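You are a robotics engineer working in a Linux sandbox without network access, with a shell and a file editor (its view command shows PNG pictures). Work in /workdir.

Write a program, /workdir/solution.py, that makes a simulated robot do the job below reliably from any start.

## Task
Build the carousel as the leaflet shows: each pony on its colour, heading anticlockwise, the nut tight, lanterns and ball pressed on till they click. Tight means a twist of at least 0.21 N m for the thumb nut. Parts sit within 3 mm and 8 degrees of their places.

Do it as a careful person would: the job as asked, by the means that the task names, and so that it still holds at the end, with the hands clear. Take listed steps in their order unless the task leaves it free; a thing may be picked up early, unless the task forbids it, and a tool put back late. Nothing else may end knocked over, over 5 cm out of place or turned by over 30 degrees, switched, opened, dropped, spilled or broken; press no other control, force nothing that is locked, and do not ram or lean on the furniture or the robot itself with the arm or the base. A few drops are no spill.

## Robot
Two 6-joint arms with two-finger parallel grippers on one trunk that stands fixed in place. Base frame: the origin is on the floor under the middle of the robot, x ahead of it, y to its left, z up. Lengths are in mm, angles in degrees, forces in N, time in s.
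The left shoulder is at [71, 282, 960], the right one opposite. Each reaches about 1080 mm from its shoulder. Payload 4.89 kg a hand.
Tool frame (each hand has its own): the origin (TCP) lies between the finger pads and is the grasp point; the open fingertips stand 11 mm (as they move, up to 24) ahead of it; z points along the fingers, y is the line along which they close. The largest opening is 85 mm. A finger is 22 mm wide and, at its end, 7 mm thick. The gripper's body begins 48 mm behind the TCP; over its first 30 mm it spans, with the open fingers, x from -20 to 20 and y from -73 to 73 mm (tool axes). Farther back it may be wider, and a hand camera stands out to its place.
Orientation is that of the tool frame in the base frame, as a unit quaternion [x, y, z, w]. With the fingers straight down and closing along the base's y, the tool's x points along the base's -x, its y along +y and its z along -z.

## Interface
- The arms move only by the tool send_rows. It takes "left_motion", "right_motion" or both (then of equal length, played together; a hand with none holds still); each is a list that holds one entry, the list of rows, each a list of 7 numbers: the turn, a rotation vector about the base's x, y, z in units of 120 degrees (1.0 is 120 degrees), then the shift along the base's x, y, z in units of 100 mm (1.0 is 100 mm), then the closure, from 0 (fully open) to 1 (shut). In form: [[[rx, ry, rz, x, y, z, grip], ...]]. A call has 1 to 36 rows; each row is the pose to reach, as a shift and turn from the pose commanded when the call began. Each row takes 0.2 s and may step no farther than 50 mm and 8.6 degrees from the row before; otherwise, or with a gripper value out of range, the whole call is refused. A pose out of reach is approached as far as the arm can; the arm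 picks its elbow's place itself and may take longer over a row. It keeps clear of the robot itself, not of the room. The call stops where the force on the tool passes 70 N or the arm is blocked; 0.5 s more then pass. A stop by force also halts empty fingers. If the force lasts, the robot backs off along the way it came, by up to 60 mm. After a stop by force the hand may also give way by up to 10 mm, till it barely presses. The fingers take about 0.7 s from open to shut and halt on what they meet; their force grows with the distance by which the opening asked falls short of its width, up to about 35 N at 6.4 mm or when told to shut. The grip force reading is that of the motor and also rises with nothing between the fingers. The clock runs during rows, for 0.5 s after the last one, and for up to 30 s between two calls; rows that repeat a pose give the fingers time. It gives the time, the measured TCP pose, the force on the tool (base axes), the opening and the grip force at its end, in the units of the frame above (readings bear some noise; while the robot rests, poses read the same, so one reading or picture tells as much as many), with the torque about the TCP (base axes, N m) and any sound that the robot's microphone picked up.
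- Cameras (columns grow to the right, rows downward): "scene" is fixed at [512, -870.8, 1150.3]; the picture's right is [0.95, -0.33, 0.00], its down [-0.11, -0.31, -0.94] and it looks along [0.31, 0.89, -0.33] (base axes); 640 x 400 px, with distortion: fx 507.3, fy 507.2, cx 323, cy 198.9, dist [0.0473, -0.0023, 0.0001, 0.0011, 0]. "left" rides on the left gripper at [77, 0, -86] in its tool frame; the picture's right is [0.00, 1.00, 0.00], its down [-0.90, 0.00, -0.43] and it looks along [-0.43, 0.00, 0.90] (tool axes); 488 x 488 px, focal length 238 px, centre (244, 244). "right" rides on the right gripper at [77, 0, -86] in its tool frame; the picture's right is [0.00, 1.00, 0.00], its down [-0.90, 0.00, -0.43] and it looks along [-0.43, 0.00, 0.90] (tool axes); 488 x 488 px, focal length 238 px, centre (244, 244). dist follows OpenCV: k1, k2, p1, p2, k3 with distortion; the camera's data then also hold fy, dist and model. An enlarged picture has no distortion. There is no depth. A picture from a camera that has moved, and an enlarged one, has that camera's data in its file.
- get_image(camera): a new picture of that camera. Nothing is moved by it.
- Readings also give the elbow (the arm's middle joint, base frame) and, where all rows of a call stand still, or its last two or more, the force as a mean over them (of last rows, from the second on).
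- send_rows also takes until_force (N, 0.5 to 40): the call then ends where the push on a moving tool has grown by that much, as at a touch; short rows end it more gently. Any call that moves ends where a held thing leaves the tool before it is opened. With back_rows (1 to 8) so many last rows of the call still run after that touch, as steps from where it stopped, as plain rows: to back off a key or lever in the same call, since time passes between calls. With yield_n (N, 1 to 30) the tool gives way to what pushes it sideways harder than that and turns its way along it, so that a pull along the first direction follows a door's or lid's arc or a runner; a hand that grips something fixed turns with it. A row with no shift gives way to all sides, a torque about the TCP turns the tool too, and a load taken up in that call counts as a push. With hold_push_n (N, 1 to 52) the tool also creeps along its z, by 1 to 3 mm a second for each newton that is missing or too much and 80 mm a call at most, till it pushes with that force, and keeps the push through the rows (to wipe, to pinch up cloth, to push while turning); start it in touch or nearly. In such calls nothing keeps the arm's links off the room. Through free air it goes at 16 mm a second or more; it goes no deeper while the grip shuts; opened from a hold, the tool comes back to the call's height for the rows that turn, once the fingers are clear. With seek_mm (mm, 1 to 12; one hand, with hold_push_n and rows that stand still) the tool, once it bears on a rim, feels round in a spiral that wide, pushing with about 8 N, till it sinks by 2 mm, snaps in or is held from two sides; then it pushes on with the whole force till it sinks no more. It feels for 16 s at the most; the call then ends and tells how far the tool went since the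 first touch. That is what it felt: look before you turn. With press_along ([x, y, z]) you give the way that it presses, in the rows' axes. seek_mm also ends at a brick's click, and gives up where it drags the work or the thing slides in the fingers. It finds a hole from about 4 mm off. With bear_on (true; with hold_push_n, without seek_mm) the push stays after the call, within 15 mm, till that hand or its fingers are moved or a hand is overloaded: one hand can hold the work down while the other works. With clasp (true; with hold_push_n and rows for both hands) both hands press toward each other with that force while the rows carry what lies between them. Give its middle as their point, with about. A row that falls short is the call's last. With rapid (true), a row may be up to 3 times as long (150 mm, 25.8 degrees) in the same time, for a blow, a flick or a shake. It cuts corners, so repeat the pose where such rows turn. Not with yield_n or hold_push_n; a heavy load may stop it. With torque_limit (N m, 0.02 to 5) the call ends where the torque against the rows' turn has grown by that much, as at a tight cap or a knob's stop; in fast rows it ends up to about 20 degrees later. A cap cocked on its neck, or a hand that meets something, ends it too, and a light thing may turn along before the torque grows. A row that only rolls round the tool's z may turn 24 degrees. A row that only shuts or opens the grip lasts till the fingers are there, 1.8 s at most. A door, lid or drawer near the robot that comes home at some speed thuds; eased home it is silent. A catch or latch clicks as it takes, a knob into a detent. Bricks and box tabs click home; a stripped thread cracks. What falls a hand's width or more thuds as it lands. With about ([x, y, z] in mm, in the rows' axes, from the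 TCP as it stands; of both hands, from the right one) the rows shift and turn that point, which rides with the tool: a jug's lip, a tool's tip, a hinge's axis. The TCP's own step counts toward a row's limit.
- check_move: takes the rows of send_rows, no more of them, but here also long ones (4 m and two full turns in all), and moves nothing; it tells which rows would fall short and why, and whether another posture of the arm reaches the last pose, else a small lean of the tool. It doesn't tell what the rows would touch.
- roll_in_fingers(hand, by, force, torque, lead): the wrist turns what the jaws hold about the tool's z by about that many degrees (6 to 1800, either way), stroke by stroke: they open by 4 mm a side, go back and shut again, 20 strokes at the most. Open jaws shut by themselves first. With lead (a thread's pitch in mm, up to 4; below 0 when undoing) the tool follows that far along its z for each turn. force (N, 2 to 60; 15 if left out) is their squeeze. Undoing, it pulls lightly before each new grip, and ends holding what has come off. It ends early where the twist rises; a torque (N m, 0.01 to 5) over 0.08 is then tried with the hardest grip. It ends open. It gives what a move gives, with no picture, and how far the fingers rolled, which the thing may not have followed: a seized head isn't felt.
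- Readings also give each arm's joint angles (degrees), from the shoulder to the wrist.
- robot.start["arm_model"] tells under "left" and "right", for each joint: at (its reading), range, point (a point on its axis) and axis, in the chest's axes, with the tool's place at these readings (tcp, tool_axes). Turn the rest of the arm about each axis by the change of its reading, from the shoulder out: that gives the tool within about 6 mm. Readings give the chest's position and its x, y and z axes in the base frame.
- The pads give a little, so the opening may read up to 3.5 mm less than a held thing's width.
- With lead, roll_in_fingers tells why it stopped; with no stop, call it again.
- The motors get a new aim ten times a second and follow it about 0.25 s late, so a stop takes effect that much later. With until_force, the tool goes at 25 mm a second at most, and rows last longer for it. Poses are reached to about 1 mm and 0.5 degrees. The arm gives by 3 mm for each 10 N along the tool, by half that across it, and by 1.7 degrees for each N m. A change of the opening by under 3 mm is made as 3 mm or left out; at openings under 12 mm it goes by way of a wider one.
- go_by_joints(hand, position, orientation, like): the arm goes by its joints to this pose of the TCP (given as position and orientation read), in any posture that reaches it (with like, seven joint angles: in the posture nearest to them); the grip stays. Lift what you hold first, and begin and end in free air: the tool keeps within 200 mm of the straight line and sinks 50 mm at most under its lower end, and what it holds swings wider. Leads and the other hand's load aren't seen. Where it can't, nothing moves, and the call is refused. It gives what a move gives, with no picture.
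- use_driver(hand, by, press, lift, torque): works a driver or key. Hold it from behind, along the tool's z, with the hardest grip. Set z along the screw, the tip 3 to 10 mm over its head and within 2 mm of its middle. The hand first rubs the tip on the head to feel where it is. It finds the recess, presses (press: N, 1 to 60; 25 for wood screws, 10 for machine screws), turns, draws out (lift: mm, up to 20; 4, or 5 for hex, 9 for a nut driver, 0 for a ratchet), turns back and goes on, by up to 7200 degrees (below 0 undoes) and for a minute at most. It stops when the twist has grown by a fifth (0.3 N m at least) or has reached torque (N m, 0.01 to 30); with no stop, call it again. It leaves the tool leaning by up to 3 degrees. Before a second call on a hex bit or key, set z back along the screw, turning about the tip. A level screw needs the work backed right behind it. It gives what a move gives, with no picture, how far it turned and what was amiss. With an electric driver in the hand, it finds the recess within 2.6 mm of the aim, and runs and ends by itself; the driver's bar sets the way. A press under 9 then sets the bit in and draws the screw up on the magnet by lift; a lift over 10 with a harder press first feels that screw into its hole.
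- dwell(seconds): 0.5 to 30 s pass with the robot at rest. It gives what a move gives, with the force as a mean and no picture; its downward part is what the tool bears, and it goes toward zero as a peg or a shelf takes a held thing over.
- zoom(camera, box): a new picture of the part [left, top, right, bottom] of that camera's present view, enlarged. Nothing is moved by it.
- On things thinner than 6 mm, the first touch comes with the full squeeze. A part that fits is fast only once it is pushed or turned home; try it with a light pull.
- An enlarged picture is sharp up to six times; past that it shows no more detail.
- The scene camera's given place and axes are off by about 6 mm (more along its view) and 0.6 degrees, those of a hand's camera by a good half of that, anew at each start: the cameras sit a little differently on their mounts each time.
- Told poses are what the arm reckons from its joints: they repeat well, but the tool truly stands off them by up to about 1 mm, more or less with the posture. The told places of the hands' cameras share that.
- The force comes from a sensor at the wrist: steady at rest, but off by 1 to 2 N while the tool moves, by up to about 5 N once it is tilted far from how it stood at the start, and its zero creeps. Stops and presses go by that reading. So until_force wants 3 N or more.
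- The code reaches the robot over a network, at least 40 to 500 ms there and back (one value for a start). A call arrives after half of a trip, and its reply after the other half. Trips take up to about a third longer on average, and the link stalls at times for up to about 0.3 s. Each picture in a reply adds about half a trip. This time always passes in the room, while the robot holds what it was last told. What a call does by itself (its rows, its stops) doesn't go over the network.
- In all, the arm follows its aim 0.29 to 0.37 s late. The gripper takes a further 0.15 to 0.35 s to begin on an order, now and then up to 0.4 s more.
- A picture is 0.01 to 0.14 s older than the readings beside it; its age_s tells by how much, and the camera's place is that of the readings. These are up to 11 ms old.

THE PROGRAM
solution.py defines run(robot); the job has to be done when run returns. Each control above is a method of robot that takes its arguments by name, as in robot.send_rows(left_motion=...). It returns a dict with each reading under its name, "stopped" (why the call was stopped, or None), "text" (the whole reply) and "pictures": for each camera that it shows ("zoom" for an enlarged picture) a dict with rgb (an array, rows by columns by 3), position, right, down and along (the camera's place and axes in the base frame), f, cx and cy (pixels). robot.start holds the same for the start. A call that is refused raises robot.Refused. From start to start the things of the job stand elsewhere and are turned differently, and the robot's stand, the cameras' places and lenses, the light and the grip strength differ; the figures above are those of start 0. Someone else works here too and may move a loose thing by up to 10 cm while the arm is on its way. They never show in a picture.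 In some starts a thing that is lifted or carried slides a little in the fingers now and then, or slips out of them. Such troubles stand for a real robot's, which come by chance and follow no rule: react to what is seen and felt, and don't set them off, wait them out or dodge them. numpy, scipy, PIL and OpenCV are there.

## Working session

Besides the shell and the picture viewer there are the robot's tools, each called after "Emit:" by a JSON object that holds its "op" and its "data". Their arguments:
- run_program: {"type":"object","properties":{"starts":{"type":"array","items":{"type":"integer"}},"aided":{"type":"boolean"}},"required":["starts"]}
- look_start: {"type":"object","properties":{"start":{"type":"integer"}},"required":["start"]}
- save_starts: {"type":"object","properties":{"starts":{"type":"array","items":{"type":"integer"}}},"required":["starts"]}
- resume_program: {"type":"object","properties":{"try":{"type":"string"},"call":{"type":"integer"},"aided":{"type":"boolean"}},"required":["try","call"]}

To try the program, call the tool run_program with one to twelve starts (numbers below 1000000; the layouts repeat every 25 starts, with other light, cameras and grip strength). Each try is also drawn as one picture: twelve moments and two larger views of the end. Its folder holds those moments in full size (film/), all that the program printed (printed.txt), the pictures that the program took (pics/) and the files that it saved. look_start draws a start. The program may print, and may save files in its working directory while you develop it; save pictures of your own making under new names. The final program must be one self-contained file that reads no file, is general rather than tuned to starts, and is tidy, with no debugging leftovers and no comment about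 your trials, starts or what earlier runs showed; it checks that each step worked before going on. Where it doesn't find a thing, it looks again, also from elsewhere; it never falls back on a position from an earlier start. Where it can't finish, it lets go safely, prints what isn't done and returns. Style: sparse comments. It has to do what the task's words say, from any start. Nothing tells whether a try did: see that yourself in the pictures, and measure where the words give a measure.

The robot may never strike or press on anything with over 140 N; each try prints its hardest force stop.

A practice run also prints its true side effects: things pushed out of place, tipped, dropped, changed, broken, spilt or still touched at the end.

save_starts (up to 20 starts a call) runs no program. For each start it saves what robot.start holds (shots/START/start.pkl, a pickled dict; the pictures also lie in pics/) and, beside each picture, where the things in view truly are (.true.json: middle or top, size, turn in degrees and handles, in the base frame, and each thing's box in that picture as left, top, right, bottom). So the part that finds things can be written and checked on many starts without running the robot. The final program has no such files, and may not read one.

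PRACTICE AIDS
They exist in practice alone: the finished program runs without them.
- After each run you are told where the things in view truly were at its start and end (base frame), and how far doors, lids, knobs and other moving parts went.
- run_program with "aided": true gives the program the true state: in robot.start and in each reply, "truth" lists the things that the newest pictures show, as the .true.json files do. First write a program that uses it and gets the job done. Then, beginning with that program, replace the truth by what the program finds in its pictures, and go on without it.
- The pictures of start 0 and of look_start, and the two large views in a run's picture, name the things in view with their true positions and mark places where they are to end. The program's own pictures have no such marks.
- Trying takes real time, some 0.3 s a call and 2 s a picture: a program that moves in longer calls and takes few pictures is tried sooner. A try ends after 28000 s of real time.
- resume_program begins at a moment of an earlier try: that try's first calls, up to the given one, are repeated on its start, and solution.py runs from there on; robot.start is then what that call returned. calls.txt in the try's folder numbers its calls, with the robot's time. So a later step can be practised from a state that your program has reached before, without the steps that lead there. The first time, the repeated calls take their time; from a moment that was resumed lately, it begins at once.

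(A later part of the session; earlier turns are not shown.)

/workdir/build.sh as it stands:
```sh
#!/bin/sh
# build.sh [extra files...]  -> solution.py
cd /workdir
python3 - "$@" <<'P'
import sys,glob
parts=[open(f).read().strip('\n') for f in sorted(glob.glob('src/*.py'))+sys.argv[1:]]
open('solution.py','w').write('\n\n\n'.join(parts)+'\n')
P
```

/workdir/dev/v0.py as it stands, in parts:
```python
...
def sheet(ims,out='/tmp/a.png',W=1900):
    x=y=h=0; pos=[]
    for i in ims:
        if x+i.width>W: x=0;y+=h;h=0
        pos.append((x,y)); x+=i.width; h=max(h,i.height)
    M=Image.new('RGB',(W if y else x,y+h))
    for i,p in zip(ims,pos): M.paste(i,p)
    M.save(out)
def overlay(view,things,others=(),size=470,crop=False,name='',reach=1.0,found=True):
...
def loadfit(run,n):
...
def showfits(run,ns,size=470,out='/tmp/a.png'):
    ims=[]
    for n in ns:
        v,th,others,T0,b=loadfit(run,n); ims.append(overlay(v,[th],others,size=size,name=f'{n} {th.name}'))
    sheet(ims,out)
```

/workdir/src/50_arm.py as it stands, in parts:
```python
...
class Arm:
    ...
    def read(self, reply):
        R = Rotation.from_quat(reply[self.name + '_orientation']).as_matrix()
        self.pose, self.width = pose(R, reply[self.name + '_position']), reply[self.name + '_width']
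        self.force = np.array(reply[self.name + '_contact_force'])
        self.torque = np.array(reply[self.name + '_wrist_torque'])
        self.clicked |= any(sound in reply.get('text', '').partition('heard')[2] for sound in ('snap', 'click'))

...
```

```bash
cd /workdir; export OMP_NUM_THREADS=1; python -c "
exec(open('dev/v0.py').read())
ims=[]
for s,n in [(111,737),(114,518),(112,512),(120,518),(118,688),(125,629),(125,749)]:
    v,th,others,T0,b=loadfit(f'025_start{s}',n); ims.append(overlay(v,[th],others,size=470,name=f'{s} {n} {th.name}'))
sheet(ims)
"; sed -n '/^\[688 /,/^\[712 /p' runs/025_start118/log.txt | cut -c1-170; sed -n '/^\[700 /,/^\[722 /p' runs/025_start125/log.txt | cut -c1-170
```

```text
[688 1930]  fit thread_left nut 0.48 [ 0.2  0.1 -1.5] [ 0.1 -0.2 -0. ]
[688 1930]  thread_left -1.09 deck [814.3 -54.9] -2.3
[689 1934]   r play 3  at [813.8 -55.  968.2] err [-0.5 -0.1 -0. ] f [ 0.7 -0.6  0.8] w 42.9 
[692 1938]  twist -0.020
[693 1941]   r play 4  at [814.  -55.3 968.3] err [ 0.2 -0.3  0.1] f [ 1.4 -2.2  1.1] w 28.4 
[694 1943]   r play 3  at [814.  -55.3 968.3] err [0. 0. 0.] f [ 0.8 -2.   0.9] w 28.4 
[695 1945]   r play 3  at [814.1 -55.3 968.3] err [0.1 0.  0. ] f [ 0.4 -1.3  0.7] w 28.4 
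[696 1946]   r play 3  at [814.1 -55.4 968.3] err [ 0.  -0.1  0. ] f [-0.2 -1.   1.5] w 28.4 
[697 1948]   r play 3  at [814.1 -55.4 968.3] err [0. 0. 0.] f [ 0.9 -1.4  1.1] w 28.4 
[698 1950]   r play 3  at [814.2 -55.3 968.3] err [0.1 0.1 0. ] f [-1.7 -3.6  1. ] w 28.4 
[699 1952]   r play 3  at [814.2 -55.3 968.3] err [0. 0. 0.] f [ 0.8 -1.8  1.2] w 28.4 
[702 1957]  twist 0.143
[703 1958]   r play 3  at [814.2 -55.3 968.3] err [0. 0. 0.] f [ 0.6 -1.   1.1] w 28.4 
[706 1963]  twist 0.130
[707 1965]   r play 3  at [814.1 -55.4 968.3] err [-0.1 -0.1  0. ] f [ 0.9 -1.6  1.1] w 28.4 
[710 1970]  twist 0.177
[711 1972]   r play 3  at [814.2 -55.4 968.3] err [0.1 0.  0. ] f [ 1.3 -1.5  0.8] w 28.7 
[714 1976]  twist 0.190
[715 1978]   r play 3  at [814.1 -55.2 968.3] err [-0.1  0.2  0. ] f [-1.5 -4.3  1.9] w 28.7 
[718 1982]  twist 0.197
[719 1984]   r play 3  at [814.1 -55.2 968.3] err [0. 0. 0.] f [ 1.3 -1.1  1.1] w 28.7 
[722 1989]  twist 0.203
[723 1991]   r play 3  at [814.1 -55.2 968.3] err [0. 0. 0.] f [ 0.7 -1.5  1.2] w 28.7 
[726 1995]  twist 0.217
[727 1997]   r play 3  at [814.1 -55.2 968.3] err [0. 0. 0.] f [ 1.2 -1.4  0.6] w 29.0 
[730 2002]  twist 0.193
[731 2004]   r play 3  at [814.1 -55.3 968.2] err [ 0.  -0.1 -0.1] f [ 0.6 -2.   1.5] w 29.0 
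[734 2008]  twist 0.177
[735 2010]   r play 3  at [814.1 -55.3 968.2] err [0. 0. 0.] f [ 0.4 -1.5  1.5] w 29.0 
[738 2015]  twist 0.197
[739 2017]   r play 3  at [814.1 -55.3 968.2] err [0. 0. 0.] f [ 1.3 -1.8  1.1] w 29.7 
[742 2021]  twist 0.167
[743 2023]   r play 3  at [814.1 -55.3 968.1] err [ 0.   0.  -0.1] f [ 0.6 -1.6  1.3] w 29.7 
[746 2028]  twist 0.187
[747 2030]   r play 3  at [814.5 -55.6 968.1] err [ 0.4 -0.3  0. ] f [ 3.3 -3.   1.1] w 29.7 
[748 2031]   r play 3  at [813.8 -55.3 968. ] err [-0.7  0.3 -0.1] f [ 1.8 -3.4  1.1] w 30.0 
[749 2033]   r play 3  at [814.2 -55.4 968. ] err [ 0.4 -0.1  0. ] f [ 0.4 -4.9  1.5] w 30.0 
[750 2035]   r play 3  at [814.1 -55.4 967.9] err [-0.1  0.  -0.1] f [ 0.6 -2.   1.2] w 30.0 
[751 2037]   r play 3  at [814.1 -55.4 967.9] err [0. 0. 0.] f [ 1.3 -1.6  1. ] w 30.0 
[752 2039]   r play 3  at [814.2 -55.5 967.9] err [ 0.1 -0.1  0. ] f [ 2.4 -3.   1.1] w 29.7 
[753 2041]   r play 3  at [814.  -55.4 967.8] err [-0.2  0.1 -0.1] f [-1.8 -4.1  1.8] w 29.7 
[754 2042]   r play 3  at [814.5 -55.5 967.8] err [ 0.5 -0.1  0. ] f [ 0.4 -4.5  1.1] w 29.7 
[755 2045]   r play 4  at [813.6 -54.9 968.9] err [-0.9  0.6  1.1] f [ 0.9 -1.5  0.9] w 44.6 
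[756 2049]   r play 14  at [ 814.7  -55.1 1012.3] err [ 0.4 -0.2 -0.9] f [ 0.8 -1.2  0.4] w 44.6 
[757 2049]  fit fit_deck carousel 0.78 [-0.3  0.  -0.9] [-0.2  0.1 -1.3]
[758 2053]   r play 6  at [814.2 -54.6 968.6] err [-0.2 -0.2  0.4] f [ 1.1 -1.1  1.8] w 44.6 
[759 2068]    !! fingers rolled: 19.0 / strokes: 2
[759 2068]  roll (np.float64(120.0), 0.3) f [ 0.7 -1.2  0.8]
[760 2068]  fit fit_deck carousel 0.87 [-1.3 -0.3 -0.9] [-0.1  0.3 -0.6]
[761 2068]  fit thread_left nut 0.75 [ 0. -0. -0.] [ 0.  -0.1 -0. ]
[761 2068]  thread_left -1.12 deck [814.  -54.4] -4.2
[762 2073]   r play 9  at [ 814.2  -54.7 1013. ] err [ 0.2 -0.3 -0.2] f [ 0.8 -1.   0.6] w 44.9 
[763 2073]  fit fit_deck carousel 0.78 [-0.6 -0.  -1.1] [-0.2  0.1  0. ]
[764 2077]   r play 6  at [813.5 -54.  968.4] err [-0.3 -0.1  0.2] f [ 0.6 -1.1  1.8] w 44.9 
[767 2081]  twist -0.010
[768 2084]   r play 4  at [813.6 -54.3 968.7] err [ 0.1 -0.3  0.3] f [ 1.7 -3.6  2.5] w 29.7 
[769 2086]   r play 3  at [814.  -54.2 968.7] err [0.4 0.1 0. ] f [ 0.  -3.9  2.1] w 29.7 
[770 2088]   r play 3  at [813.8 -54.2 968.7] err [-0.2  0.   0. ] f [ 2.7 -3.4  1.6] w 30.0 
[771 2090]   r play 3  at [813.8 -54.2 968.6] err [ 0.   0.  -0.1] f [ 0.7 -5.8  1.7] w 30.0 
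[772 2091]   r play 3  at [813.8 -54.2 968.6] err [0. 0. 0.] f [ 3.1 -3.4  1.2] w 30.0 
[773 2093]   r play 3  at [813.9 -54.2 968.5] err [ 0.1  0.  -0.1] f [ 1.5 -1.4  1.4] w 30.0 
[774 2095]   r play 3  at [813.8 -54.2 968.5] err [-0.1  0.   0. ] f [-0.6 -4.1  1.3] w 29.7 
[775 2097]   r play 3  at [813.8 -54.2 968.5] err [0. 0. 0.] f [ 4.1 -3.   0.8] w 29.7 
[776 2099]   r play 3  at [813.3 -54.2 968.6] err [-0.5  0.   0.1] f [ 2.4 -3.2  0.8] w 29.7 
[777 2101]   r play 3  at [813.8 -54.1 968.6] err [0.5 0.1 0. ] f [-0.4 -4.   1.4] w 29.0 
[778 2102]   r play 3  at [813.5 -54.2 968.5] err [-0.3 -0.1 -0.1] f [ 2.4 -3.8  0.9] w 28.7 
[779 2104]   r play 3  at [813.6 -54.2 968.5] err [0.1 0.  0. ] f [ 3.2 -3.7  1.2] w 28.7 
[780 2106]   r play 3  at [813.3 -54.2 968.5] err [-0.3  0.   0. ] f [ 2.4 -3.7  1.1] w 28.4 
[781 2108]   r play 3  at [813.6 -54.1 968.5] err [0.3 0.1 0. ] f [-0.9 -4.6  1.4] w 28.4 
[784 2113]  twist 0.180
[785 2115]   r play 3  at [813.6 -54.  968.5] err [0.  0.1 0. ] f [ 1.7 -1.7  1.1] w 28.7 
[788 2119]  twist 0.220
[789 2121]   r play 3  at [813.6 -54.1 968.5] err [ 0.  -0.1  0. ] f [ 0.8 -1.7  1.1] w 28.7 
[792 2126]  twist 0.197
[793 2128]   r play 3  at [813.3 -54.  968.5] err [-0.3  0.1  0. ] f [ 1.7 -3.6  1.2] w 29.0 
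[796 2132]  twist 0.177
[797 2134]   r play 3  at [813.4 -54.1 968.3] err [ 0.1 -0.1 -0.2] f [ 0.3 -1.9  1. ] w 29.0 
[800 2139]  twist 0.193
[801 2140]   r play 3  at [813.8 -54.2 968.2] err [ 0.4 -0.1 -0.1] f [ 0.6 -1.7  1.2] w 29.7 
[804 2145]  twist 0.177
[805 2147]   r play 3  at [813.8 -54.2 968.2] err [0. 0. 0.] f [ 1.  -2.   1.1] w 29.7 
[808 2152]  twist 0.173
[809 2154]   r play 3  at [813.7 -54.3 968.2] err [-0.1 -0.1  0. ] f [ 0.5 -1.7  1.6] w 29.7 
[812 2158]  twist 0.177
[813 2160]   r play 3  at [813.8 -54.3 968.1] err [ 0.1  0.  -0.1] f [ 0.5 -2.2  1.4] w 29.7 
[814 2162]   r play 3  at [813.4 -54.1 968.1] err [-0.4  0.2  0. ] f [-1.2 -4.4  0.9] w 30.0 
[815 2164]   r play 3  at [813.8 -54.2 968.1] err [ 0.4 -0.1  0. ] f [ 0.5 -4.   1. ] w 30.0 
[816 2165]   r play 3  at [813.7 -54.3 968.1] err [-0.1 -0.1  0. ] f [ 0.2 -2.2  1.1] w 30.0 
[817 2167]   r play 3  at [813.9 -54.4 968. ] err [ 0.2 -0.1 -0.1] f [ 2.8 -2.9  1.2] w 29.7 
[818 2170]   r play 4  at [813.8 -52.8 968.1] err [-0.1  1.6  0.1] f [ 0.7 -1.4  0.8] w 43.6 
[819 2174]   r play 14  at [ 813.3  -54.4 1013.8] err [-0.5 -0.5  0.6] f [ 0.5 -1.   0.3] w 43.6 
[820 2174]  fit fit_deck carousel 0.78 [-1.   0.6 -1.1] [-0.2  0.1 -0.9]
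[821 2178]   r play 6  at [813.8 -53.  968.4] err [ 0.6 -0.2  0.2] f [ 0.8 -1.4  1.3] w 43.6 
[822 2193]    !! fingers rolled: 26.0 / strokes: 2
[822 2193]  roll (np.float64(120.0), 0.3) f [ 0.9 -1.5  1. ]
[823 2193]  fit fit_deck carousel 0.87 [-0.5 -0.9 -0.9] [-0.1  0.3 -0. ]
[824 2193]  fit thread_left nut 0.75 [-0. -0. -0.] [ 0.  -0.1 -0. ]
[824 2193]  thread_left -1.15 deck [813.6 -53.6] -5.1
[825 2198]   r play 10  at [ 813.9  -53.5 1013.1] err [ 0.3  0.1 -0.1] f [ 0.6 -1.1  0.4] w 43.9 
[826 2198]  fit fit_deck carousel 0.78 [-0.8  0.1 -1. ] [-0.2  0.1 -0. ]
[827 2202]   r play 6  at [814.  -53.  968.4] err [ 0.8 -0.1  0.2] f [ 0.6 -1.4  1.2] w 43.6 
[830 2206]  twist -0.013
[831 2209]   r play 4  at [813.9 -52.8 968.5] err [-0.1  0.2  0.1] f [ 0.6 -0.1  1.2] w 29.7 
[832 2211]   r play 3  at [813.9 -52.8 968.5] err [0. 0. 0.] f [ 0.9 -1.8  1.1] w 29.7 
[835 2215]  twist 0.143
[836 2217]   r play 3  at [813.9 -52.8 968.4] err [ 0.   0.  -0.1] f [ 0.8 -1.7  1.1] w 29.7 
[839 2222]  twist 0.150
[840 2224]   r play 3  at [814.  -52.9 968.4] err [ 0.1 -0.1  0. ] f [ 0.8 -2.3  1. ] w 29.7 
[843 2228]  twist 0.117
[844 2230]   r play 3  at [814.  -52.9 968.3] err [ 0.   0.  -0.1] f [ 0.9 -1.8  1.7] w 30.0 
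[845 2232]   r play 3  at [814.  -53.  968.3] err [ 0.  -0.1  0. ] f [ 0.8 -1.5  1.2] w 30.0 
[846 2234]   r play 3  at [814.  -53.  968.3] err [0. 0. 0.] f [ 0.8 -2.   0.9] w 30.0 
[847 2236]   r play 3  at [814.1 -53.1 968.3] err [ 0.1 -0.1  0. ] f [ 0.8 -2.   1.1] w 30.0 
[848 2237]   r play 3  at [814.1 -53.1 968.3] err [0. 0. 0.] f [ 1.  -2.1  1.3] w 29.7 
[849 2239]   r play 3  at [814.1 -53.2 968.2] err [ 0.  -0.1 -0.1] f [ 0.9 -1.8  1.1] w 29.7 
[850 2241]   r play 3  at [814.1 -53.2 968.2] err [0. 0. 0.] f [ 1.  -1.9  1.3] w 29.7 
[851 2243]   r play 3  at [814.1 -53.3 968.2] err [ 0.  -0.1  0. ] f [ 1.2 -2.   1.4] w 29.0 
[852 2245]   r play 3  at [814.1 -53.3 968.2] err [0. 0. 0.] f [ 0.8 -1.7  1.3] w 29.0 
[853 2247]   r play 3  at [813.7 -53.3 968.2] err [-0.4  0.   0. ] f [ 2.1 -3.9  1.1] w 28.7 
[854 2248]   r play 3  at [813.7 -53.4 968.2] err [ 0.  -0.1  0. ] f [ 0.9 -2.3  1. ] w 28.7 
[855 2250]   r play 3  at [813.7 -53.4 968.2] err [0. 0. 0.] f [ 0.9 -1.9  1. ] w 28.4 
[858 2255]  twist 0.183
[859 2257]   r play 3  at [813.7 -53.4 968.2] err [0. 0. 0.] f [ 0.5 -2.4  1.4] w 28.7 
[862 2261]  twist 0.220
[863 2263]   r play 3  at [813.7 -53.5 968.2] err [ 0.  -0.1  0. ] f [ 0.8 -1.8  1.2] w 28.7 
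[866 2268]  twist 0.243
[867 2270]   r play 3  at [814.  -53.5 968.2] err [0.3 0.  0. ] f [-1.2 -4.3  1.9] w 29.0 
[870 2274]  twist 0.197
[871 2276]   r play 3  at [814.1 -53.4 968.1] err [ 0.1  0.1 -0.1] f [ 1.3 -2.3  0.9] w 29.0 
[874 2281]  twist 0.203
[875 2283]   r play 3  at [813.6 -53.3 968.1] err [-0.5  0.1  0. ] f [ 2.1 -3.3  1. ] w 29.7 
[878 2287]  twist 0.153
[879 2289]   r play 3  at [813.  -53.4 968.1] err [-0.6 -0.1  0. ] f [ 0.3 -1.9  1.5] w 29.7 
[882 2294]  twist 0.180
[883 2296]   r play 3  at [813.  -53.4 968.1] err [0. 0. 0.] f [ 0.4 -1.3  0.6] w 29.7 
[886 2300]  twist 0.173
[887 2302]   r play 3  at [813.  -53.5 968.1] err [ 0.  -0.1  0. ] f [ 0.1 -1.4  0.9] w 29.7 
[888 2304]   r play 3  at [813.5 -53.6 968. ] err [ 0.5 -0.1 -0.1] f [-0.8 -3.8  0.9] w 30.0 
[889 2306]   r play 3  at [813.5 -53.7 968. ] err [ 0.  -0.1  0. ] f [ 0.6 -2.   0.9] w 30.0 
[890 2308]   r play 4  at [813.5 -53.7 968. ] err [0. 0. 0.] f [ 0.3 -1.2  0.9] w 43.9 
[891 2312]   r play 14  at [ 813.7  -52.  1013.4] err [0.5 0.9 0.2] f [-0.1 -1.7  0.3] w 43.9 
[892 2312]  fit fit_deck carousel 0.78 [-0.3  0.  -1.1] [-0.2  0.1 -1. ]
[893 2316]   r play 6  at [813.2 -52.9 968.4] err [-0.  -0.6  0.2] f [ 0.2 -1.1  1.1] w 43.6 
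[894 2329]    !! fingers rolled: 0.0 / strokes: 2
[894 2329]  roll (np.float64(120.0), 0.3) f [ 0.5 -1.4  0.8]
[895 2329]  fit fit_deck carousel 0.83 [-0.6 -0.4 -0.9] [-0.2  0.2 -0. ]
[896 2329]  fit thread_left nut 0.54 [ 0.2  0.1 -0.1] [ 0.  -0.2 -0. ]
[896 2329]  thread_left -1.30 deck [813.3 -52. ] -6.1
[897 2333]   r play 3  at [813.9 -51.9 968.3] err [0.6 0.1 0.3] f [ 0.5 -1.4  1.1] w 43.2 
[900 2337]  twist -0.020
[901 2340]   r play 4  at [814.  -52.2 968.4] err [ 0.1 -0.3  0.1] f [ 2.6 -2.9  1.2] w 28.7 
[902 2342]   r play 3  at [813.9 -52.3 968.4] err [-0.1 -0.1  0. ] f [ 3.  -3.9  1.3] w 29.0 
[905 2346]  twist 0.220
[906 2348]   r play 3  at [813.6 -52.3 968.4] err [-0.3  0.   0. ] f [ 2.8 -3.8  0.5] w 29.0 
[909 2352]  twist 0.220
[910 2354]   r play 3  at [813.6 -52.3 968.4] err [0. 0. 0.] f [ 0.9 -2.3  0.8] w 29.7 
[913 2359]  twist 0.163
[914 2361]   r play 3  at [813.6 -52.4 968.3] err [ 0.  -0.1 -0.1] f [ 0.9 -1.3  0.7] w 29.7 
[917 2365]  twist 0.173
[918 2367]   r play 3  at [813.4 -52.4 968.3] err [-0.2  0.   0. ] f [ 0.8 -1.6  0.9] w 29.7 
[921 2372]  twist 0.193
[922 2374]   r play 3  at [813.5 -52.3 968.3] err [0.1 0.1 0. ] f [ 0.5 -1.7  1.1] w 29.7 
[923 2376]   r play 3  at [813.2 -52.4 968.3] err [-0.3 -0.1  0. ] f [ 2.1 -3.5  0.7] w 30.0 
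[924 2377]   r play 3  at [813.6 -52.3 968.2] err [ 0.4  0.1 -0.1] f [ 0.  -4.3  1.3] w 30.0 
[925 2379]   r play 3  at [813.4 -52.3 968.2] err [-0.2  0.   0. ] f [ 1.  -4.5  0.9] w 30.0 
[926 2381]   r play 3  at [813.7 -52.3 968.3] err [0.3 0.  0.1] f [ 2.5 -3.9  1.2] w 30.0 
[927 2383]   r play 3  at [813.3 -52.3 968.3] err [-0.4  0.   0. ] f [ 2.  -4.   0.6] w 29.7 
[928 2385]   r play 3  at [813.7 -52.3 968.3] err [0.4 0.  0. ] f [ 0.5 -4.1  0.5] w 29.7 
[929 2387]   r play 3  at [813.5 -52.3 968.3] err [-0.2  0.   0. ] f [ 1.6 -4.5  1.4] w 29.7 
[930 2388]   r play 3  at [813.7 -52.3 968.2] err [ 0.2  0.  -0.1] f [ 1.7 -4.7  0.8] w 29.0 
[931 2390]   r play 3  at [813.4 -52.4 968.2] err [-0.3 -0.1  0. ] f [ 0.3 -5.7  0.5] w 28.7 
[932 2392]   r play 3  at [813.3 -52.3 968.1] err [-0.1  0.1 -0.1] f [ 0.6 -5.8  0.7] w 28.7 
[933 2394]   r play 3  at [813.7 -52.3 968.1] err [0.4 0.  0. ] f [-1.1 -5.1  1.7] w 28.4 
[934 2396]   r play 3  at [813.3 -52.3 968.1] err [-0.4  0.   0. ] f [ 1.9 -3.7  0.7] w 28.4 
[937 2400]  twist 0.200
[938 2402]   r play 3  at [813.2 -51.9 968.1] err [-0.1  0.4  0. ] f [ 1.8 -1.9  0.7] w 28.7 
[941 2407]  twist 0.237
[942 2409]   r play 3  at [813.1 -51.9 968.1] err [-0.1  0.   0. ] f [ 0.6 -1.4  0.8] w 28.7 
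[945 2413]  twist 0.227
[946 2415]   r play 3  at [813.  -52.  968.1] err [-0.1 -0.1  0. ] f [ 0.3 -1.7  0.7] w 29.0 
[949 2420]  twist 0.220
[950 2422]   r play 3  at [813.1 -52.  968. ] err [ 0.1  0.  -0.1] f [-2.2 -4.   1.1] w 29.0 
[953 2426]  twist 0.217
[954 2428]   r play 3  at [813.3 -52.  968. ] err [0.2 0.  0. ] f [ 0.3 -1.8  1.1] w 29.7 
[957 2433]  twist 0.203
[958 2435]   r play 3  at [813.2 -52.  968. ] err [-0.1  0.   0. ] f [ 0.7 -1.6  0.2] w 29.7 
[961 2439]  twist 0.183
[962 2441]   r play 3  at [813.2 -52.1 968. ] err [ 0.  -0.1  0. ] f [ 0.1 -1.1  0.7] w 29.7 
[963 2444]   r play 4  at [813.2 -52.1 968. ] err [0. 0. 0.] f [ 0.2 -1.   0.5] w 43.6 
[964 2448]   r play 14  at [ 813.1  -52.  1013. ] err [-0.2  0.  -0. ] f [ 0.7 -1.  -0.1] w 43.6 
[965 2448]  fit fit_deck carousel 0.78 [-1.5  0.8 -1.2] [-0.2  0.2 -1.5]
[966 2451]   r play 6  at [812.7 -50.6 968. ] err [ 0.4  0.1 -0. ] f [ 0.  -1.   0.9] w 43.6 
[967 2465]    !! fingers rolled: 0.0 / strokes: 2
[967 2465]  roll (np.float64(120.0), 0.3) f [ 0.4 -1.2  0.9]
[968 2465]  fit fit_deck carousel 0.83 [-0.7 -0.4 -0.9] [-0.2  0.2  0. ]
[969 2465]  fit thread_left nut 0.57 [0.1 0.1 0.1] [ 0.  -0.2 -0. ]
[969 2465]  thread_left -1.23 deck [812.3 -50.5] -7.6
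[970 2469]   r play 3  at [812.4 -50.  968.3] err [0.1 0.5 0.2] f [ 0.5 -1.2  0.5] w 42.9 
[973 2474]  twist -0.023
[974 2476]   r play 4  at [812.5 -50.7 968.3] err [ 0.1 -0.7  0. ] f [ 1.5 -3.2  0.9] w 28.4 
[975 2478]   r play 3  at [812.5 -50.7 968.3] err [0. 0. 0.] f [ 1.3 -1.4  0. ] w 28.4 
[978 2483]  twist 0.160
[979 2485]   r play 3  at [812.5 -50.8 968.3] err [ 0.  -0.1  0. ] f [ 1.2 -1.4  0.4] w 28.7 
[982 2489]  twist 0.243
[983 2491]   r play 3  at [812.2 -50.8 968.2] err [-0.3  0.  -0.1] f [ 1.  -1.6  1. ] w 28.7 
[986 2496]  twist 0.237
[987 2498]   r play 3  at [812.6 -50.7 968.2] err [0.4 0.1 0. ] f [-1.  -4.5  1. ] w 29.0 
[990 2502]  twist 0.187
[991 2504]   r play 3  at [812.6 -50.5 968.2] err [0.  0.2 0. ] f [ 2.6 -4.2  0.1] w 29.0 
[994 2509]  twist 0.203
[995 2510]   r play 3  at [812.6 -50.5 968.2] err [0. 0. 0.] f [ 1.3 -2.1  0.3] w 29.7 
[998 2515]  twist 0.193
[999 2517]   r play 3  at [812.6 -50.6 968.1] err [ 0.  -0.1 -0.1] f [ 1.2 -1.5  0.5] w 29.7 
[1002 2522]  twist 0.177
[1003 2524]   r play 3  at [812.6 -50.6 968.1] err [0. 0. 0.] f [ 0.8 -1.9  0.8] w 29.7 
[1006 2528]  twist 0.187
[1007 2530]   r play 3  at [812.2 -50.7 968.1] err [-0.4 -0.1  0. ] f [ 1.8 -3.8  0.9] w 29.7 
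[1010 2535]  twist 0.173
[1011 2536]   r play 3  at [812.2 -50.7 968.1] err [0. 0. 0.] f [ 0.7 -1.5  0.6] w 30.0 
[1012 2538]   r play 3  at [812.2 -50.8 968. ] err [ 0.  -0.1 -0.1] f [ 0.9 -1.7  0.7] w 30.0 
[1013 2540]   r play 3  at [812.5 -50.8 968. ] err [0.3 0.  0. ] f [-1.5 -3.8  1. ] w 30.0 
[1014 2542]   r play 3  at [812.1 -50.8 968. ] err [-0.4  0.   0. ] f [ 1.2 -3.8  0.8] w 29.7 
[1015 2544]   r play 3  at [812.6 -50.8 968. ] err [0.5 0.  0. ] f [-0.3 -4.7  1.1] w 29.7 
[1016 2546]   r play 3  at [812.1 -50.8 968. ] err [-0.5  0.   0. ] f [ 2.2 -4.   0.9] w 29.7 
[1017 2547]   r play 3  at [812.6 -50.8 968. ] err [0.5 0.  0. ] f [-0.4 -4.9  0.9] w 29.7 
[1018 2549]   r play 3  at [812.2 -50.8 968. ] err [-0.4  0.   0. ] f [ 1.8 -4.2  1.2] w 29.0 
[1019 2551]   r play 3  at [812.6 -50.9 968. ] err [ 0.4 -0.1  0. ] f [-0.5 -5.6  1.5] w 28.7 
[1020 2553]   r play 3  at [812.3 -50.9 968. ] err [-0.3  0.   0. ] f [ 3.1 -4.2  1. ] w 28.7 
[1021 2555]   r play 3  at [812.4 -50.9 967.9] err [ 0.1  0.  -0.1] f [ 1.1 -2.4  0.9] w 28.4 
[1024 2559]  twist 0.153
[1025 2561]   r play 3  at [812.3 -50.9 967.9] err [-0.1  0.   0. ] f [ 2.5 -3.3  1.5] w 28.4 
[1028 2566]  twist 0.240
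[1029 2568]   r play 3  at [812.4 -50.9 968. ] err [0.1 0.  0.1] f [-1.  -4.5  1. ] w 28.7 
[1032 2572]  twist 0.250
[1033 2575]   r play 4  at [812.3 -50.4 968.1] err [-0.1  0.5  0.1] f [ 0.7 -1.8  0.4] w 43.6 
[1034 2578]   r play 7  at [ 812.   -50.4 1018.3] err [-0.1 -0.1  0.2] f [ 0.3 -2.1  0.2] w 43.6 
[1034 2578] STATE nut
[1035 2582]   r play 4  at [ 812.   -50.4 1018.3] err [0. 0. 0.] f [ 0.4 -1.8  0.5] w 35.6 
[1037 2589]   r play 23  at [ 648.2 -419.3  862. ] err [-0.2  0.3  0.3] f [ 0.7 -1.3  0.8] w 35.6 
[1038 2589]  sighting ball 0.79 (array([ 650.7, -415.5,  762.2]), array([-0.5, -0.8,  0.3]))
[1038 2589]  fit look_again ball 0.79 [-0.5 -0.5 -0.7] [ 2.4  1.6 -0.5]
[1039 2592]   r play 4  at [ 648.4 -420.5  830.1] err [ 0.3 -0.1 -0.5] f [ 0.3 -1.   1.6] w 35.6 
[1040 2594]   r play 5  at [ 649.1 -418.6  804.9] err [0.1 0.1 0.2] f [ 0.5 -1.   0.7] w 35.6 
[1041 2597]   r play 6 {'until_force': 5} at [ 649.8 -417.1  780.7] err [ 0.   0.1 -0.1] f [ 0.4 -1.5  1.1] w 35.6 
[1042 2600]   r play 4  at [ 649.9 -417.2  780.7] err [ 0.1 -0.1  0. ] f [ 0.4 -1.3  0.8] w 22.1 
[1043 2602]   r play 5  at [ 649.7 -417.3  794.6] err [-0.2 -0.1 -0.1] f [ 0.7 -1.4  0.4] w 22.1 
[1044 2602]  fit look_in_hand ball 0.65 [-0.7 -0.2 -0.4] [ 2.7 -1.5  0.1]
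[1044 2602] PICK ball right merit 3.30 open 36/22  ok True lean -73 tcp [-19.3   4.5  20. ]
[1046 2612]   r play 32  at [ 793.   -54.1 1007.4] err [ 0.2 -0.3  0.3] f [-2.  -0.1  0.1] w 22.1 
[1047 2612]  fit look_in_hand ball 0.51 [0.1 1.2 0.1] [ 0.4 -1.   0.1]
[1048 2612]  fit fit_deck carousel 0.77 [-2.6  1.5  1. ] [ 0.1  0.2 -1.1]
[1049 2616]   r play 4  at [791.1 -53.3 995.3] err [-0.   0.1  0. ] f [-1.6  0.   1. ] w 22.1 
[1050 2618]   r play 9 {'until_force': 4} at [790.8 -53.6 993.1] err [-0.3 -0.3 13.5] f [-1.6  0.3  1. ] w 22.1 stopped in row 5 (right hand): the force on the tool chang
[1051 2620]   r play 2 {'hold_push_n': 7, 'press_along': [0, 0, -1]} at [790.6 -53.7 992.9] err [-0.2 -0.1 -0.2] f [-1.   0.1  8.2] w 22.1 
[1052 2622]   r play 3  at [791.  -53.4 993.1] err [ 0.4  0.3 -3.1] f [-1.2  0.5  2.8] w 22.1 
[1053 2626]    !! the right tool went since the first touch: [1.8, 0.2, -9.3] / heard: snap
[1053 2626]   r play 2 {'hold_push_n': 8, 'press_along': [0, 0, -1], 'seek_mm': 5} at [792.7 -53.2 983.6] err [ 1.7  0.2 -9.5] f [-1.4 -0.3  1.6] w 22.1 stopped in row 2 
[1053 2626]  INSERT ball h 1.1 click True
[1054 2628]   r play 4  at [792.7 -53.2 983.6] err [0. 0. 0.] f [-2.  -0.1  0. ] w 36.0 
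[1055 2631]   r play 8  at [ 717.9  -65.5 1007.7] err [ 0.4 -0.1 -0.4] f [-1.9 -0.1 -0.3] w 36.0 
[1055 2631]  released
[1056 2631]  fit sight_on_post ball 0.76 [1.7 0.4 0.8] [ 0.2  0.5 -0.4]
[1056 2631] STATE ball
[1057 2636]   r play 16  at [ 449.5 -439.8 1070.6] err [-0.5  0.2  0.6] f [ 1.  -1.4 -0.1] w 36.0 
[1057 2636] end 8
[700 1564]  twist 0.297
[701 1565]   r play 3  at [852.1  -8.9 968.8] err [0.1 0.4 0. ] f [ 0.7 -2.6  0.5] w 29.7 
[702 1568]   r play 4  at [852.1  -8.6 969.6] err [0.  0.3 0.8] f [ 0.7 -1.5  0.7] w 44.0 
[703 1572]   r play 14  at [ 845.5  -11.6 1013.3] err [ 0.2  0.3 -0.2] f [ 0.2 -1.3  0.2] w 44.0 
[704 1572]  fit fit_deck carousel 0.23 [-0.5 -0.4 -1. ] [-0.1  0.2  0.3]
[705 1577]   r play 19  at [ 449.5 -439.6 1069.4] err [-0.5  0.4 -0.6] f [ 1.  -0.6  0.3] w 44.0 
[706 1580]   l play 10  at [ 559.6  200.  1090. ] err [-0.4  0.   0. ] f [-0.4  0.   0.9] w 26.0 
[710 1580]  fit fit_deck carousel 0.67 [ 1.3 -3.8 -0.9] [ -0.1  -0.  -14.1]
[711 1584]   l play 10  at [ 791.1  113.4 1010.9] err [ 0.2 -0.  -0.3] f [-0.2 -0.1  0.5] w 26.0 
[712 1587]   l play 4  at [ 791.1  113.3 1010.9] err [ 0.  -0.1  0. ] f [-0.1 -0.1  0.5] w 85.1 
[717 1590]   l play 11  at [ 786.5  427.5 1011.4] err [0.1 0.2 0.2] f [-0.3 -1.   1.5] w 85.1 
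[722 1594]   l play 8  at [ 929.8  323.1 1016.7] err [ 0.2 -0.2 -0. ] f [-0.7 -0.6  1. ] w 85.1 
```

View /tmp/a.png

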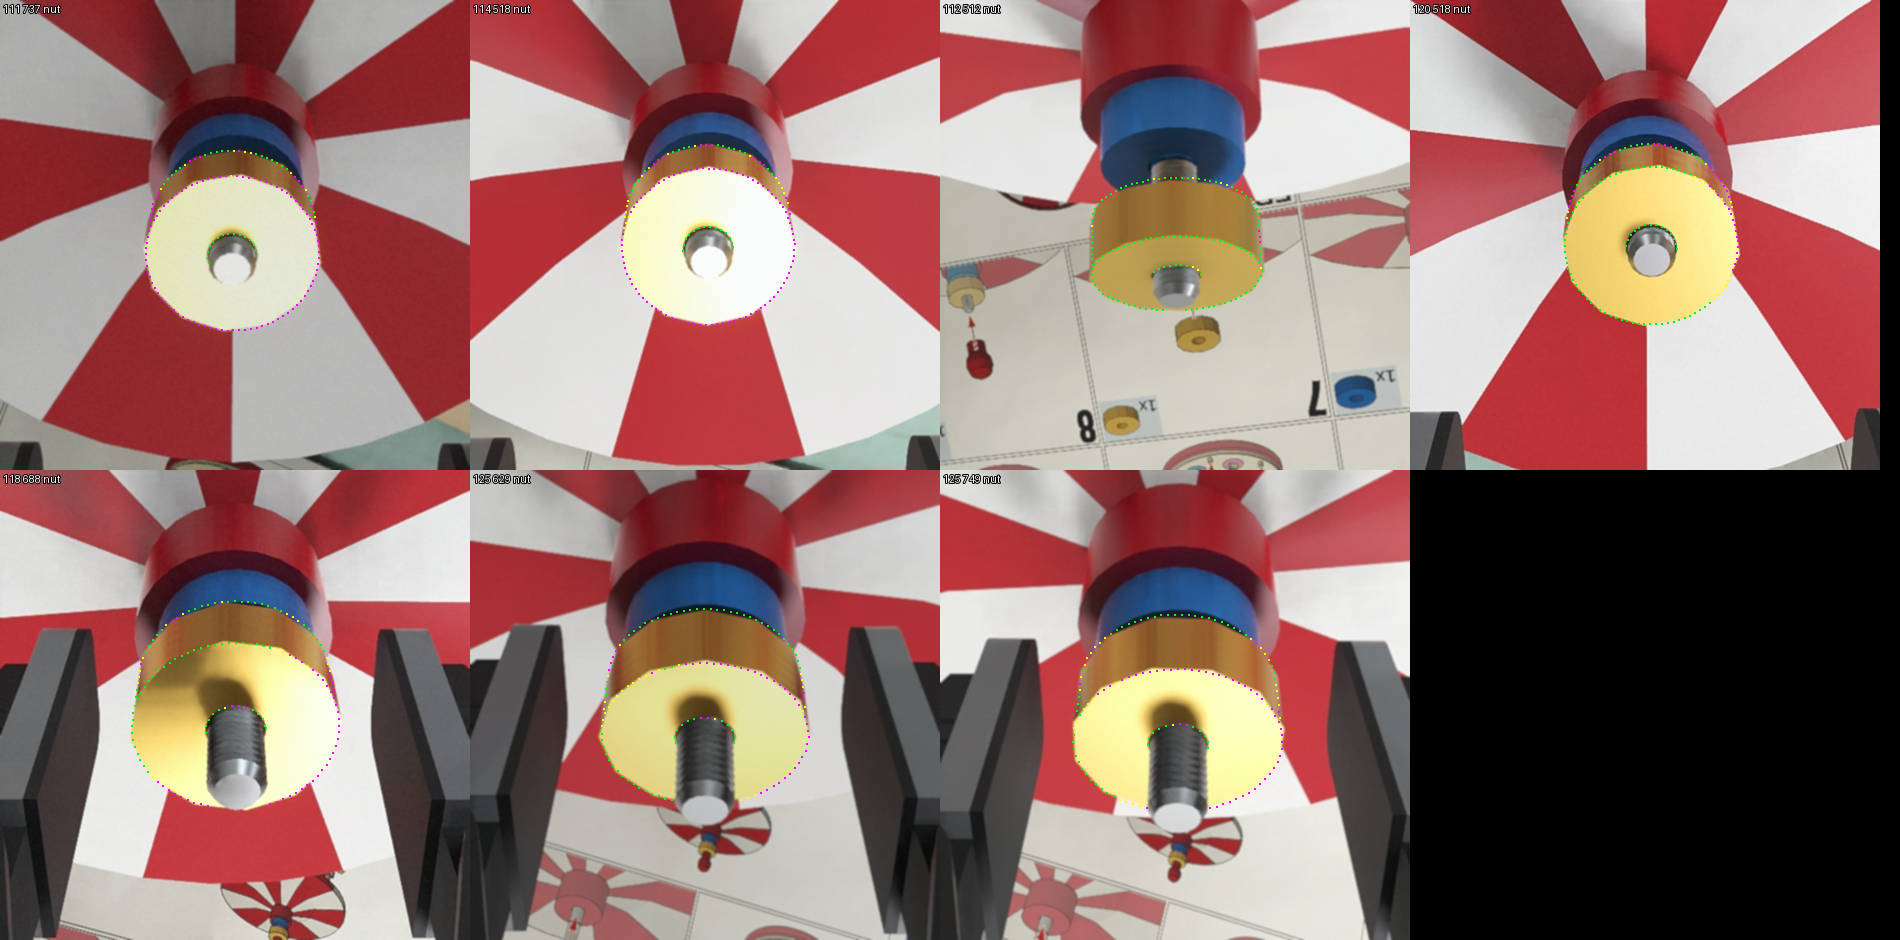

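```bash
cd /workdir; grep -h "roll_in" runs/025_start{114,115,118,120,125,129}/calls.txt | cut -c1-230 | sort -k3 | awk '{$1="";$2="";print}' | sort | uniq -c | sort -rn | head -12; grep -n "sight_on_post lantern 0.[0-3]" runs/025_start*/log.txt | cut -c1-120; grep -n -B7 "^\[32[2-3] " runs/025_start114/log.txt | cut -c1-170 | head -14; grep -h "sight_on_post" runs/025_start*/log.txt | awk '{k=$5; if($6!~/^[01]\./){k=$6; v=$7} else v=$6; a[k]=a[k]" "v} END{for(k in a){n=split(a[k],x," "); asort(x); print k,n,x[1],x[2],x[3],x[4],x[5],x[6],x[int(n/2)]}}'
```

```text
     27   s roll_in_fingers
runs/025_start114/log.txt:260:[275 587]  fit sight_on_post lantern 0.12 [-2.4  0.8 -2.1] [-0.2  1.5  0.2]
runs/025_start114/log.txt:261:[275 587]  fit sight_on_post lantern 0.20 [-2.9  1.2 -1.6] [ 0.3  0.3 -0.1]
runs/025_start114/log.txt:262:[275 587]  fit sight_on_post lantern 0.20 [-2.8  1.   2.5] [ 0.2  0.1 -0.1]
runs/025_start144/log.txt:293:[269 592]  fit sight_on_post lantern 0.15 [-1.9 -0.7 -0.5] [1.3 0.3 0.2]
runs/025_start144/log.txt:307:[308 628]  fit sight_on_post lantern 0.18 [-0.7 -0.6 -2. ] [-0.2  0.8 -0.2]
runs/025_start144/log.txt:308:[308 628]  fit sight_on_post lantern 0.19 [ 0.   0.7 -1. ] [0.3 0.4 0. ]
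runs/025_start144/log.txt:309:[308 628]  fit sight_on_post lantern 0.19 [0.3 1.2 1.8] [ 0.5 -0.6 -0.3]
runs/025_start144/log.txt:310:[308 628]  fit sight_on_post lantern 0.18 [-0.7 -0.6 -2. ] [-0.2  0.8 -0.2]
315-[321 728]  fit look_in_hand lantern 0.00 [0. 0. 0.] [0. 0. 0.]
316-[321 728]  fit look_in_hand lantern 0.00 [0. 0. 0.] [0. 0. 0.]
317-[321 728]  fit look_in_hand lantern 0.00 [0. 0. 0.] [0. 0. 0.]
318-[321 728]  fit look_in_hand lantern 0.00 [0. 0. 0.] [0. 0. 0.]
319-[321 728]  fit look_in_hand lantern 0.00 [0. 0. 0.] [0. 0. 0.]
320-[321 728]  fit look_in_hand lantern 0.00 [0. 0. 0.] [0. 0. 0.]
321-[321 728] PICK lantern right merit 2.51 open 30/16  ok True lean 14 tcp [-11.   -0.8  35.6]
322:[323 735]   r play 26  at [734.3  -6.1 838.5] err [ 0.1 -0.2  0.3] f [ 0.6  0.6 -0.2] w 15.0 
lantern 72 0.12 0.15 0.18 0.18 0.19 0.19 0.71
drum 90 0.00 0.00 0.00 0.00 0.00 0.00 0.66
ball 9 0.58 0.63 0.68 0.70 0.76 0.81 0.70
nut 14 0.24 0.25 0.25 0.26 0.37 0.48 0.62
canopy 10 0.77 0.78 0.80 0.81 0.81 0.86 0.81
pony 63 0.02 0.03 0.04 0.36 0.40 0.41 0.59
collar 16 0.01 0.01 0.01 0.07 0.08 0.08 0.57
```

```bash
cd /workdir; sed -n '/^\[257 .*PICK/,/^\[269 /p' runs/025_start144/log.txt | cut -c1-200; sed -n '/^\[308 /,/^\[322 /p' runs/025_start144/log.txt | grep -v look_in | cut -c1-170 | tail -12; grep -n "PICK\|INSERT\|STATE" runs/025_start114/log.txt | sed -n 13,36p | cut -c1-120; sed -n '/^\[23[0-9] /p' runs/025_start114/log.txt | cut -c1-170 | head -14;  grep -h -A1 "roll_in" runs/021*/printed.txt runs/021*/log.txt runs/024*/log.txt | cut -c1-200 | head; export OMP_NUM_THREADS=1; python -c "
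exec(open('dev/v0.py').read())
showfits('025_start144',[260,261,269],size=470)"
```

```text
[257 556] PICK lantern right merit 2.50 open 30/16  ok True lean 42 tcp [-15.8   0.5  31.1]
[259 564]   r play 32  at [803.8 -74.  833.3] err [-1.   0.1 -0.2] f [-2.7 -0.8 -1.1] w 15.1 
[260 564]  fit look_in_hand lantern 0.45 [ 1.2 -0.1  0.3] [-0.2  0.5 -0. ]
[261 564]  fit fit_deck carousel 0.80 [ 1.   0.3 -1.6] [ 0.3 -0.   0.1]
[262 566]   r play 4  at [805.2 -74.2 821.4] err [ 0.7 -0.2  0.2] f [-3.1 -0.2 -1.1] w 15.1 
[263 584]    !! the right tool went since the first touch: [-7.3, 0.1, -4.3]
[263 584]   r play 2 {'hold_push_n': 8, 'press_along': [0, 0, -1], 'seek_mm': 5} at [797.5 -72.4 803.4] err [ -7.7   1.8 -18. ] f [-1.8 -5.4  6.1] w 15.1 
[264 585]   r play 2 {'hold_push_n': 8, 'press_along': [0, 0, -1]} at [797.5 -72.3 803.3] err [ 0.   0.1 -0.1] f [-4.4 -5.4  8.4] w 15.1 
[265 586]   r play 2 {'hold_push_n': 15, 'press_along': [0, 0, -1]} at [797.6 -72.3 803.2] err [ 0.1  0.  -0.1] f [-6.1 -6.2 14.5] w 15.1 
[265 586]  INSERT lantern h -4.6 click False
[266 588]   r play 3  at [796.3 -70.9 803.6] err [-1.3  1.4 -5.4] f [-2.  -1.7  2. ] w 15.1 
[267 590]   r play 4  at [795.9 -70.1 802.5] err [-0.4  0.8 -1.1] f [-3.1 -0.9 -1.2] w 30.5 
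[268 592]   r play 8  at [ 820.  -119.4  861. ] err [ 0.6 -0.3 -0.2] f [-3.1 -1.1 -1.3] w 30.5 
[268 592]  released
[269 592]  fit sight_on_post lantern 0.15 [-1.9 -0.7 -0.5] [1.3 0.3 0.2]
[310 666]   r play 18  at [ 761.6 -184.   818.8] err [ 0.3 -0.4 -0.1] f [-3.  -0.2 -0.9] w 29.7 
[311 666]  sighting lantern 0.75 (array([ 713.2, -118.8,  759.3]), array([ 0.6, -0.8,  0. ]))
[311 666]  fit look_again lantern 0.73 [-0.1 -1.  -1.4] [-4.7 -0.1  0. ]
[312 668]   r play 4  at [ 744.2 -161.6  806.1] err [-0.4  0.2 -0.1] f [-3.1 -0.5 -0.1] w 29.7 
[313 670]   r play 5  at [ 733.1 -144.9  791.1] err [0.8 0.  0.4] f [-3.2 -0.2 -1.3] w 29.7 
[314 672]   r play 6 {'until_force': 5} at [ 720.9 -129.3  776.3] err [-0.1  0.1 -0. ] f [-3.8 -0.9 -1.2] w 29.7 
[315 674]   r play 4  at [ 720.9 -129.3  776.3] err [0. 0. 0.] f [-3.7 -1.1 -1.3] w 15.7 
[316 675]   r play 5  at [ 720.8 -129.3  790.4] err [-0.1  0.   0.1] f [-4.1 -0.7 -1.8] w 15.7 
[317 675] PICK lantern right merit 2.20 open 30/16  ok True lean -33 tcp [-17.5  -0.8  31.9]
[319 682]   r play 26  at [780.6 -73.7 834.5] err [-0.  -0.2  0.2] f [-1.3  0.2  1.1] w 15.7 
[321 682]  fit fit_deck carousel 0.84 [1.3 2.4 0. ] [ 0.1 -0.   0. ]
[322 684]   r play 3  at [781.4 -71.4 823. ] err [-0.5  0.2 -0.2] f [-1.1 -1.3  1.4] w 15.7 
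148:[156 360] STATE orange drum
159:[165 382] PICK lantern right merit 2.46 open 30/16  ok True lean 35 tcp [-15.   -5.1  34.6]
166:[171 401]  INSERT lantern h 0.0 click True
171:[174 405] STATE lantern 1
183:[185 434] PICK lantern left merit 2.35 open 30/16  ok True lean -55 tcp [-20.5  -2.7  28.3]
190:[191 448]  INSERT lantern h 0.1 click True
195:[194 452] STATE lantern 2
205:[203 474] PICK lantern left merit 2.39 open 30/16  ok True lean -28 tcp [-15.6   0.7  35.6]
212:[209 487]  INSERT lantern h -0.7 click True
217:[212 492] STATE lantern 3
227:[220 509] PICK lantern left merit 2.13 open 30/16  ok True lean 42 tcp [-18.9   0.1  30. ]
234:[226 523]  INSERT lantern h 1.6 click True
239:[229 527] STATE lantern 4
274:[286 642] PICK lantern left merit 2.29 open 30/16  ok True lean -28 tcp [-15.9   0.7  34.3]
281:[292 656]  INSERT lantern h -1.4 click True
286:[295 660] STATE lantern 5
298:[306 692] PICK lantern right merit 2.47 open 30/16 STAGE ok True lean 97 tcp [-22.2  -0.8  11.9]
321:[321 728] PICK lantern right merit 2.51 open 30/16  ok True lean 14 tcp [-11.   -0.8  35.6]
328:[327 740]  INSERT lantern h -1.2 click True
333:[330 744] STATE lantern 6
345:[340 768] PICK green pony left merit 3.34 open 26/12 STAGE ok True lean -15 tcp [ -0.1  -2.6 106.9]
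364:[357 805] PICK green pony right merit 3.34 open 26/12  ok True lean -8 tcp [ -1.4   0.2 107.4]
371:[364 820]  INSERT green pony h -0.8 click False
376:[367 824] STATE green pony
[231 539]   l play 35  at [733.7 324.1 842.6] err [-0.   0.7 -1. ] f [0.2 0.8 0.9] w 30.1 
[232 539]  sighting lantern 0.67 (array([785.1, 351.4, 759.2]), array([-0.9, -0.5,  0. ]))
[232 539]  fit look_again lantern 0.65 [ 2.  -1.4 -0.6] [-0.5  2.6 -0.7]
[233 542]   l play 4  at [752.  332.8 821.5] err [-0.9 -0.1  0.4] f [-0.1  0.4  1.2] w 30.1 
[234 543]   l play 5  at [765.5 339.2 799.8] err [ 0.2 -0.8  0.4] f [0.2 0.9 1.2] w 30.1 
[235 545]   l play 6 {'until_force': 5} at [777.2 347.1 778.8] err [ 0.4  0.5 -0.6] f [-0.2  0.9  1.2] w 30.1 
[236 548]   l play 4  at [777.1 347.  778.8] err [-0.1 -0.1  0. ] f [0.  1.  1.1] w 0.0 
[237 550]   l play 5  at [776.9 347.1 792.7] err [-0.2  0.1 -0.1] f [0.4 1.  0.7] w 0.0 
[238 553]   l play 14  at [ 560.4  199.9 1090.1] err [ 0.4 -0.1  0.1] f [0.7 1.  1. ] w 0.0 
```

View /tmp/a.png

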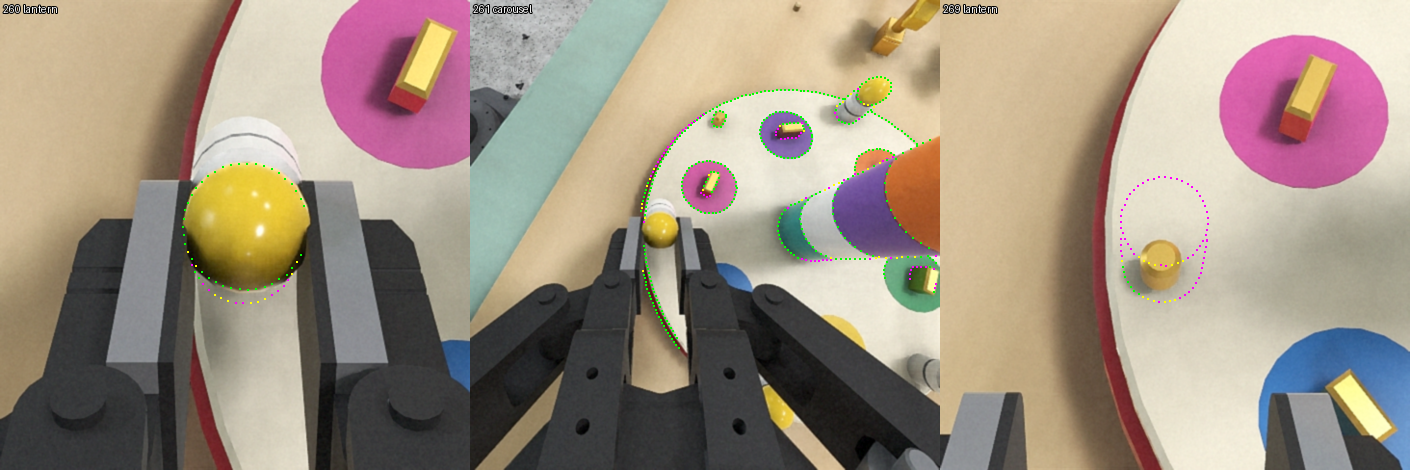

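```bash
cd /workdir; ls runs | tail -22 | tr '\n' ' '; grep -rh -i "twist at the wrist\|no stop\|ROLL" runs/02[1-4]*/log.txt runs/02[1-4]*/printed.txt | cut -c1-260 | head -12; cat dev/sub.py; cat res.sh
```

```text
019_start102 019_start103 019_start104 019_start108 019_start110 020_start110 021_start110 022_start110 023_start110 024_start110 025_start111 025_start112 025_start114 025_start115 025_start117 025_start118 025_start120 025_start121 025_start123 025_start125 025_start129 025_start144 [610 1268]    !! fingers rolled: 720.0 / strokes: 6
[610 1268] roll h 3.9 f [ 0.8 -1.1  0. ] tq [0.17, 0.1, 0.0] w 44.8
[610 1268] None s rolled: 720.0
[613 1322]    !! fingers rolled: 720.0 / strokes: 6
[613 1322] roll h 0.7 f [ 0.5 -0.7 -0.2] tq [0.1, 0.06, 0.01] w 44.4
[613 1322] None s rolled: 720.0
[616 1384]    !! fingers rolled: 691.0 / strokes: 7
[616 1384] roll h -3.2 f [ 0.6 -0.5  0.1] tq [0.08, 0.08, 0.01] w 44.0
[616 1384] the twist at the wrist rose to the torque asked for s rolled: 691.0
stopped: the twist at the wrist rose to the torque asked for
[618 1290]    !! fingers rolled: 720.0 / strokes: 6
[618 1290] nut 0.48 [0.1 0.3] 174.1 deck [809.6  40.7] -0.8 None s rolled: 720.0 strokes: 6 [1.3 1.2 0.8] [-0.5 -0.3 -3.3] [-0.1  0.1  0.3]
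def sub(f,a,b,n=1):
    f='/workdir/'+f; s=open(f).read(); assert s.count(a)>=1,(f,a); open(f,'w').write(s.replace(a,b) if n==0 else s.replace(a,b,n))
def between(f,a,b,new):
    f='/workdir/'+f; s=open(f).read(); i=s.index(a); j=s.index(b,i) if b else len(s); open(f,'w').write(s[:i]+new+s[j:])
#!/bin/sh
# res.sh RUN CALL extra.py : build a solution that resumes with the saved state
python3 - "$1" "$2" <<'P'
import sys,base64
d=open(f'/workdir/runs/{sys.argv[1]}/state{sys.argv[2]}.pkl','rb').read()
open('/tmp/state.py','w').write(f"STATE=_pk.loads(_b64.b64decode({base64.b64encode(d)!r}))\n")
P
cd /workdir; ./build.sh dev/log.py /tmp/state.py $3
```

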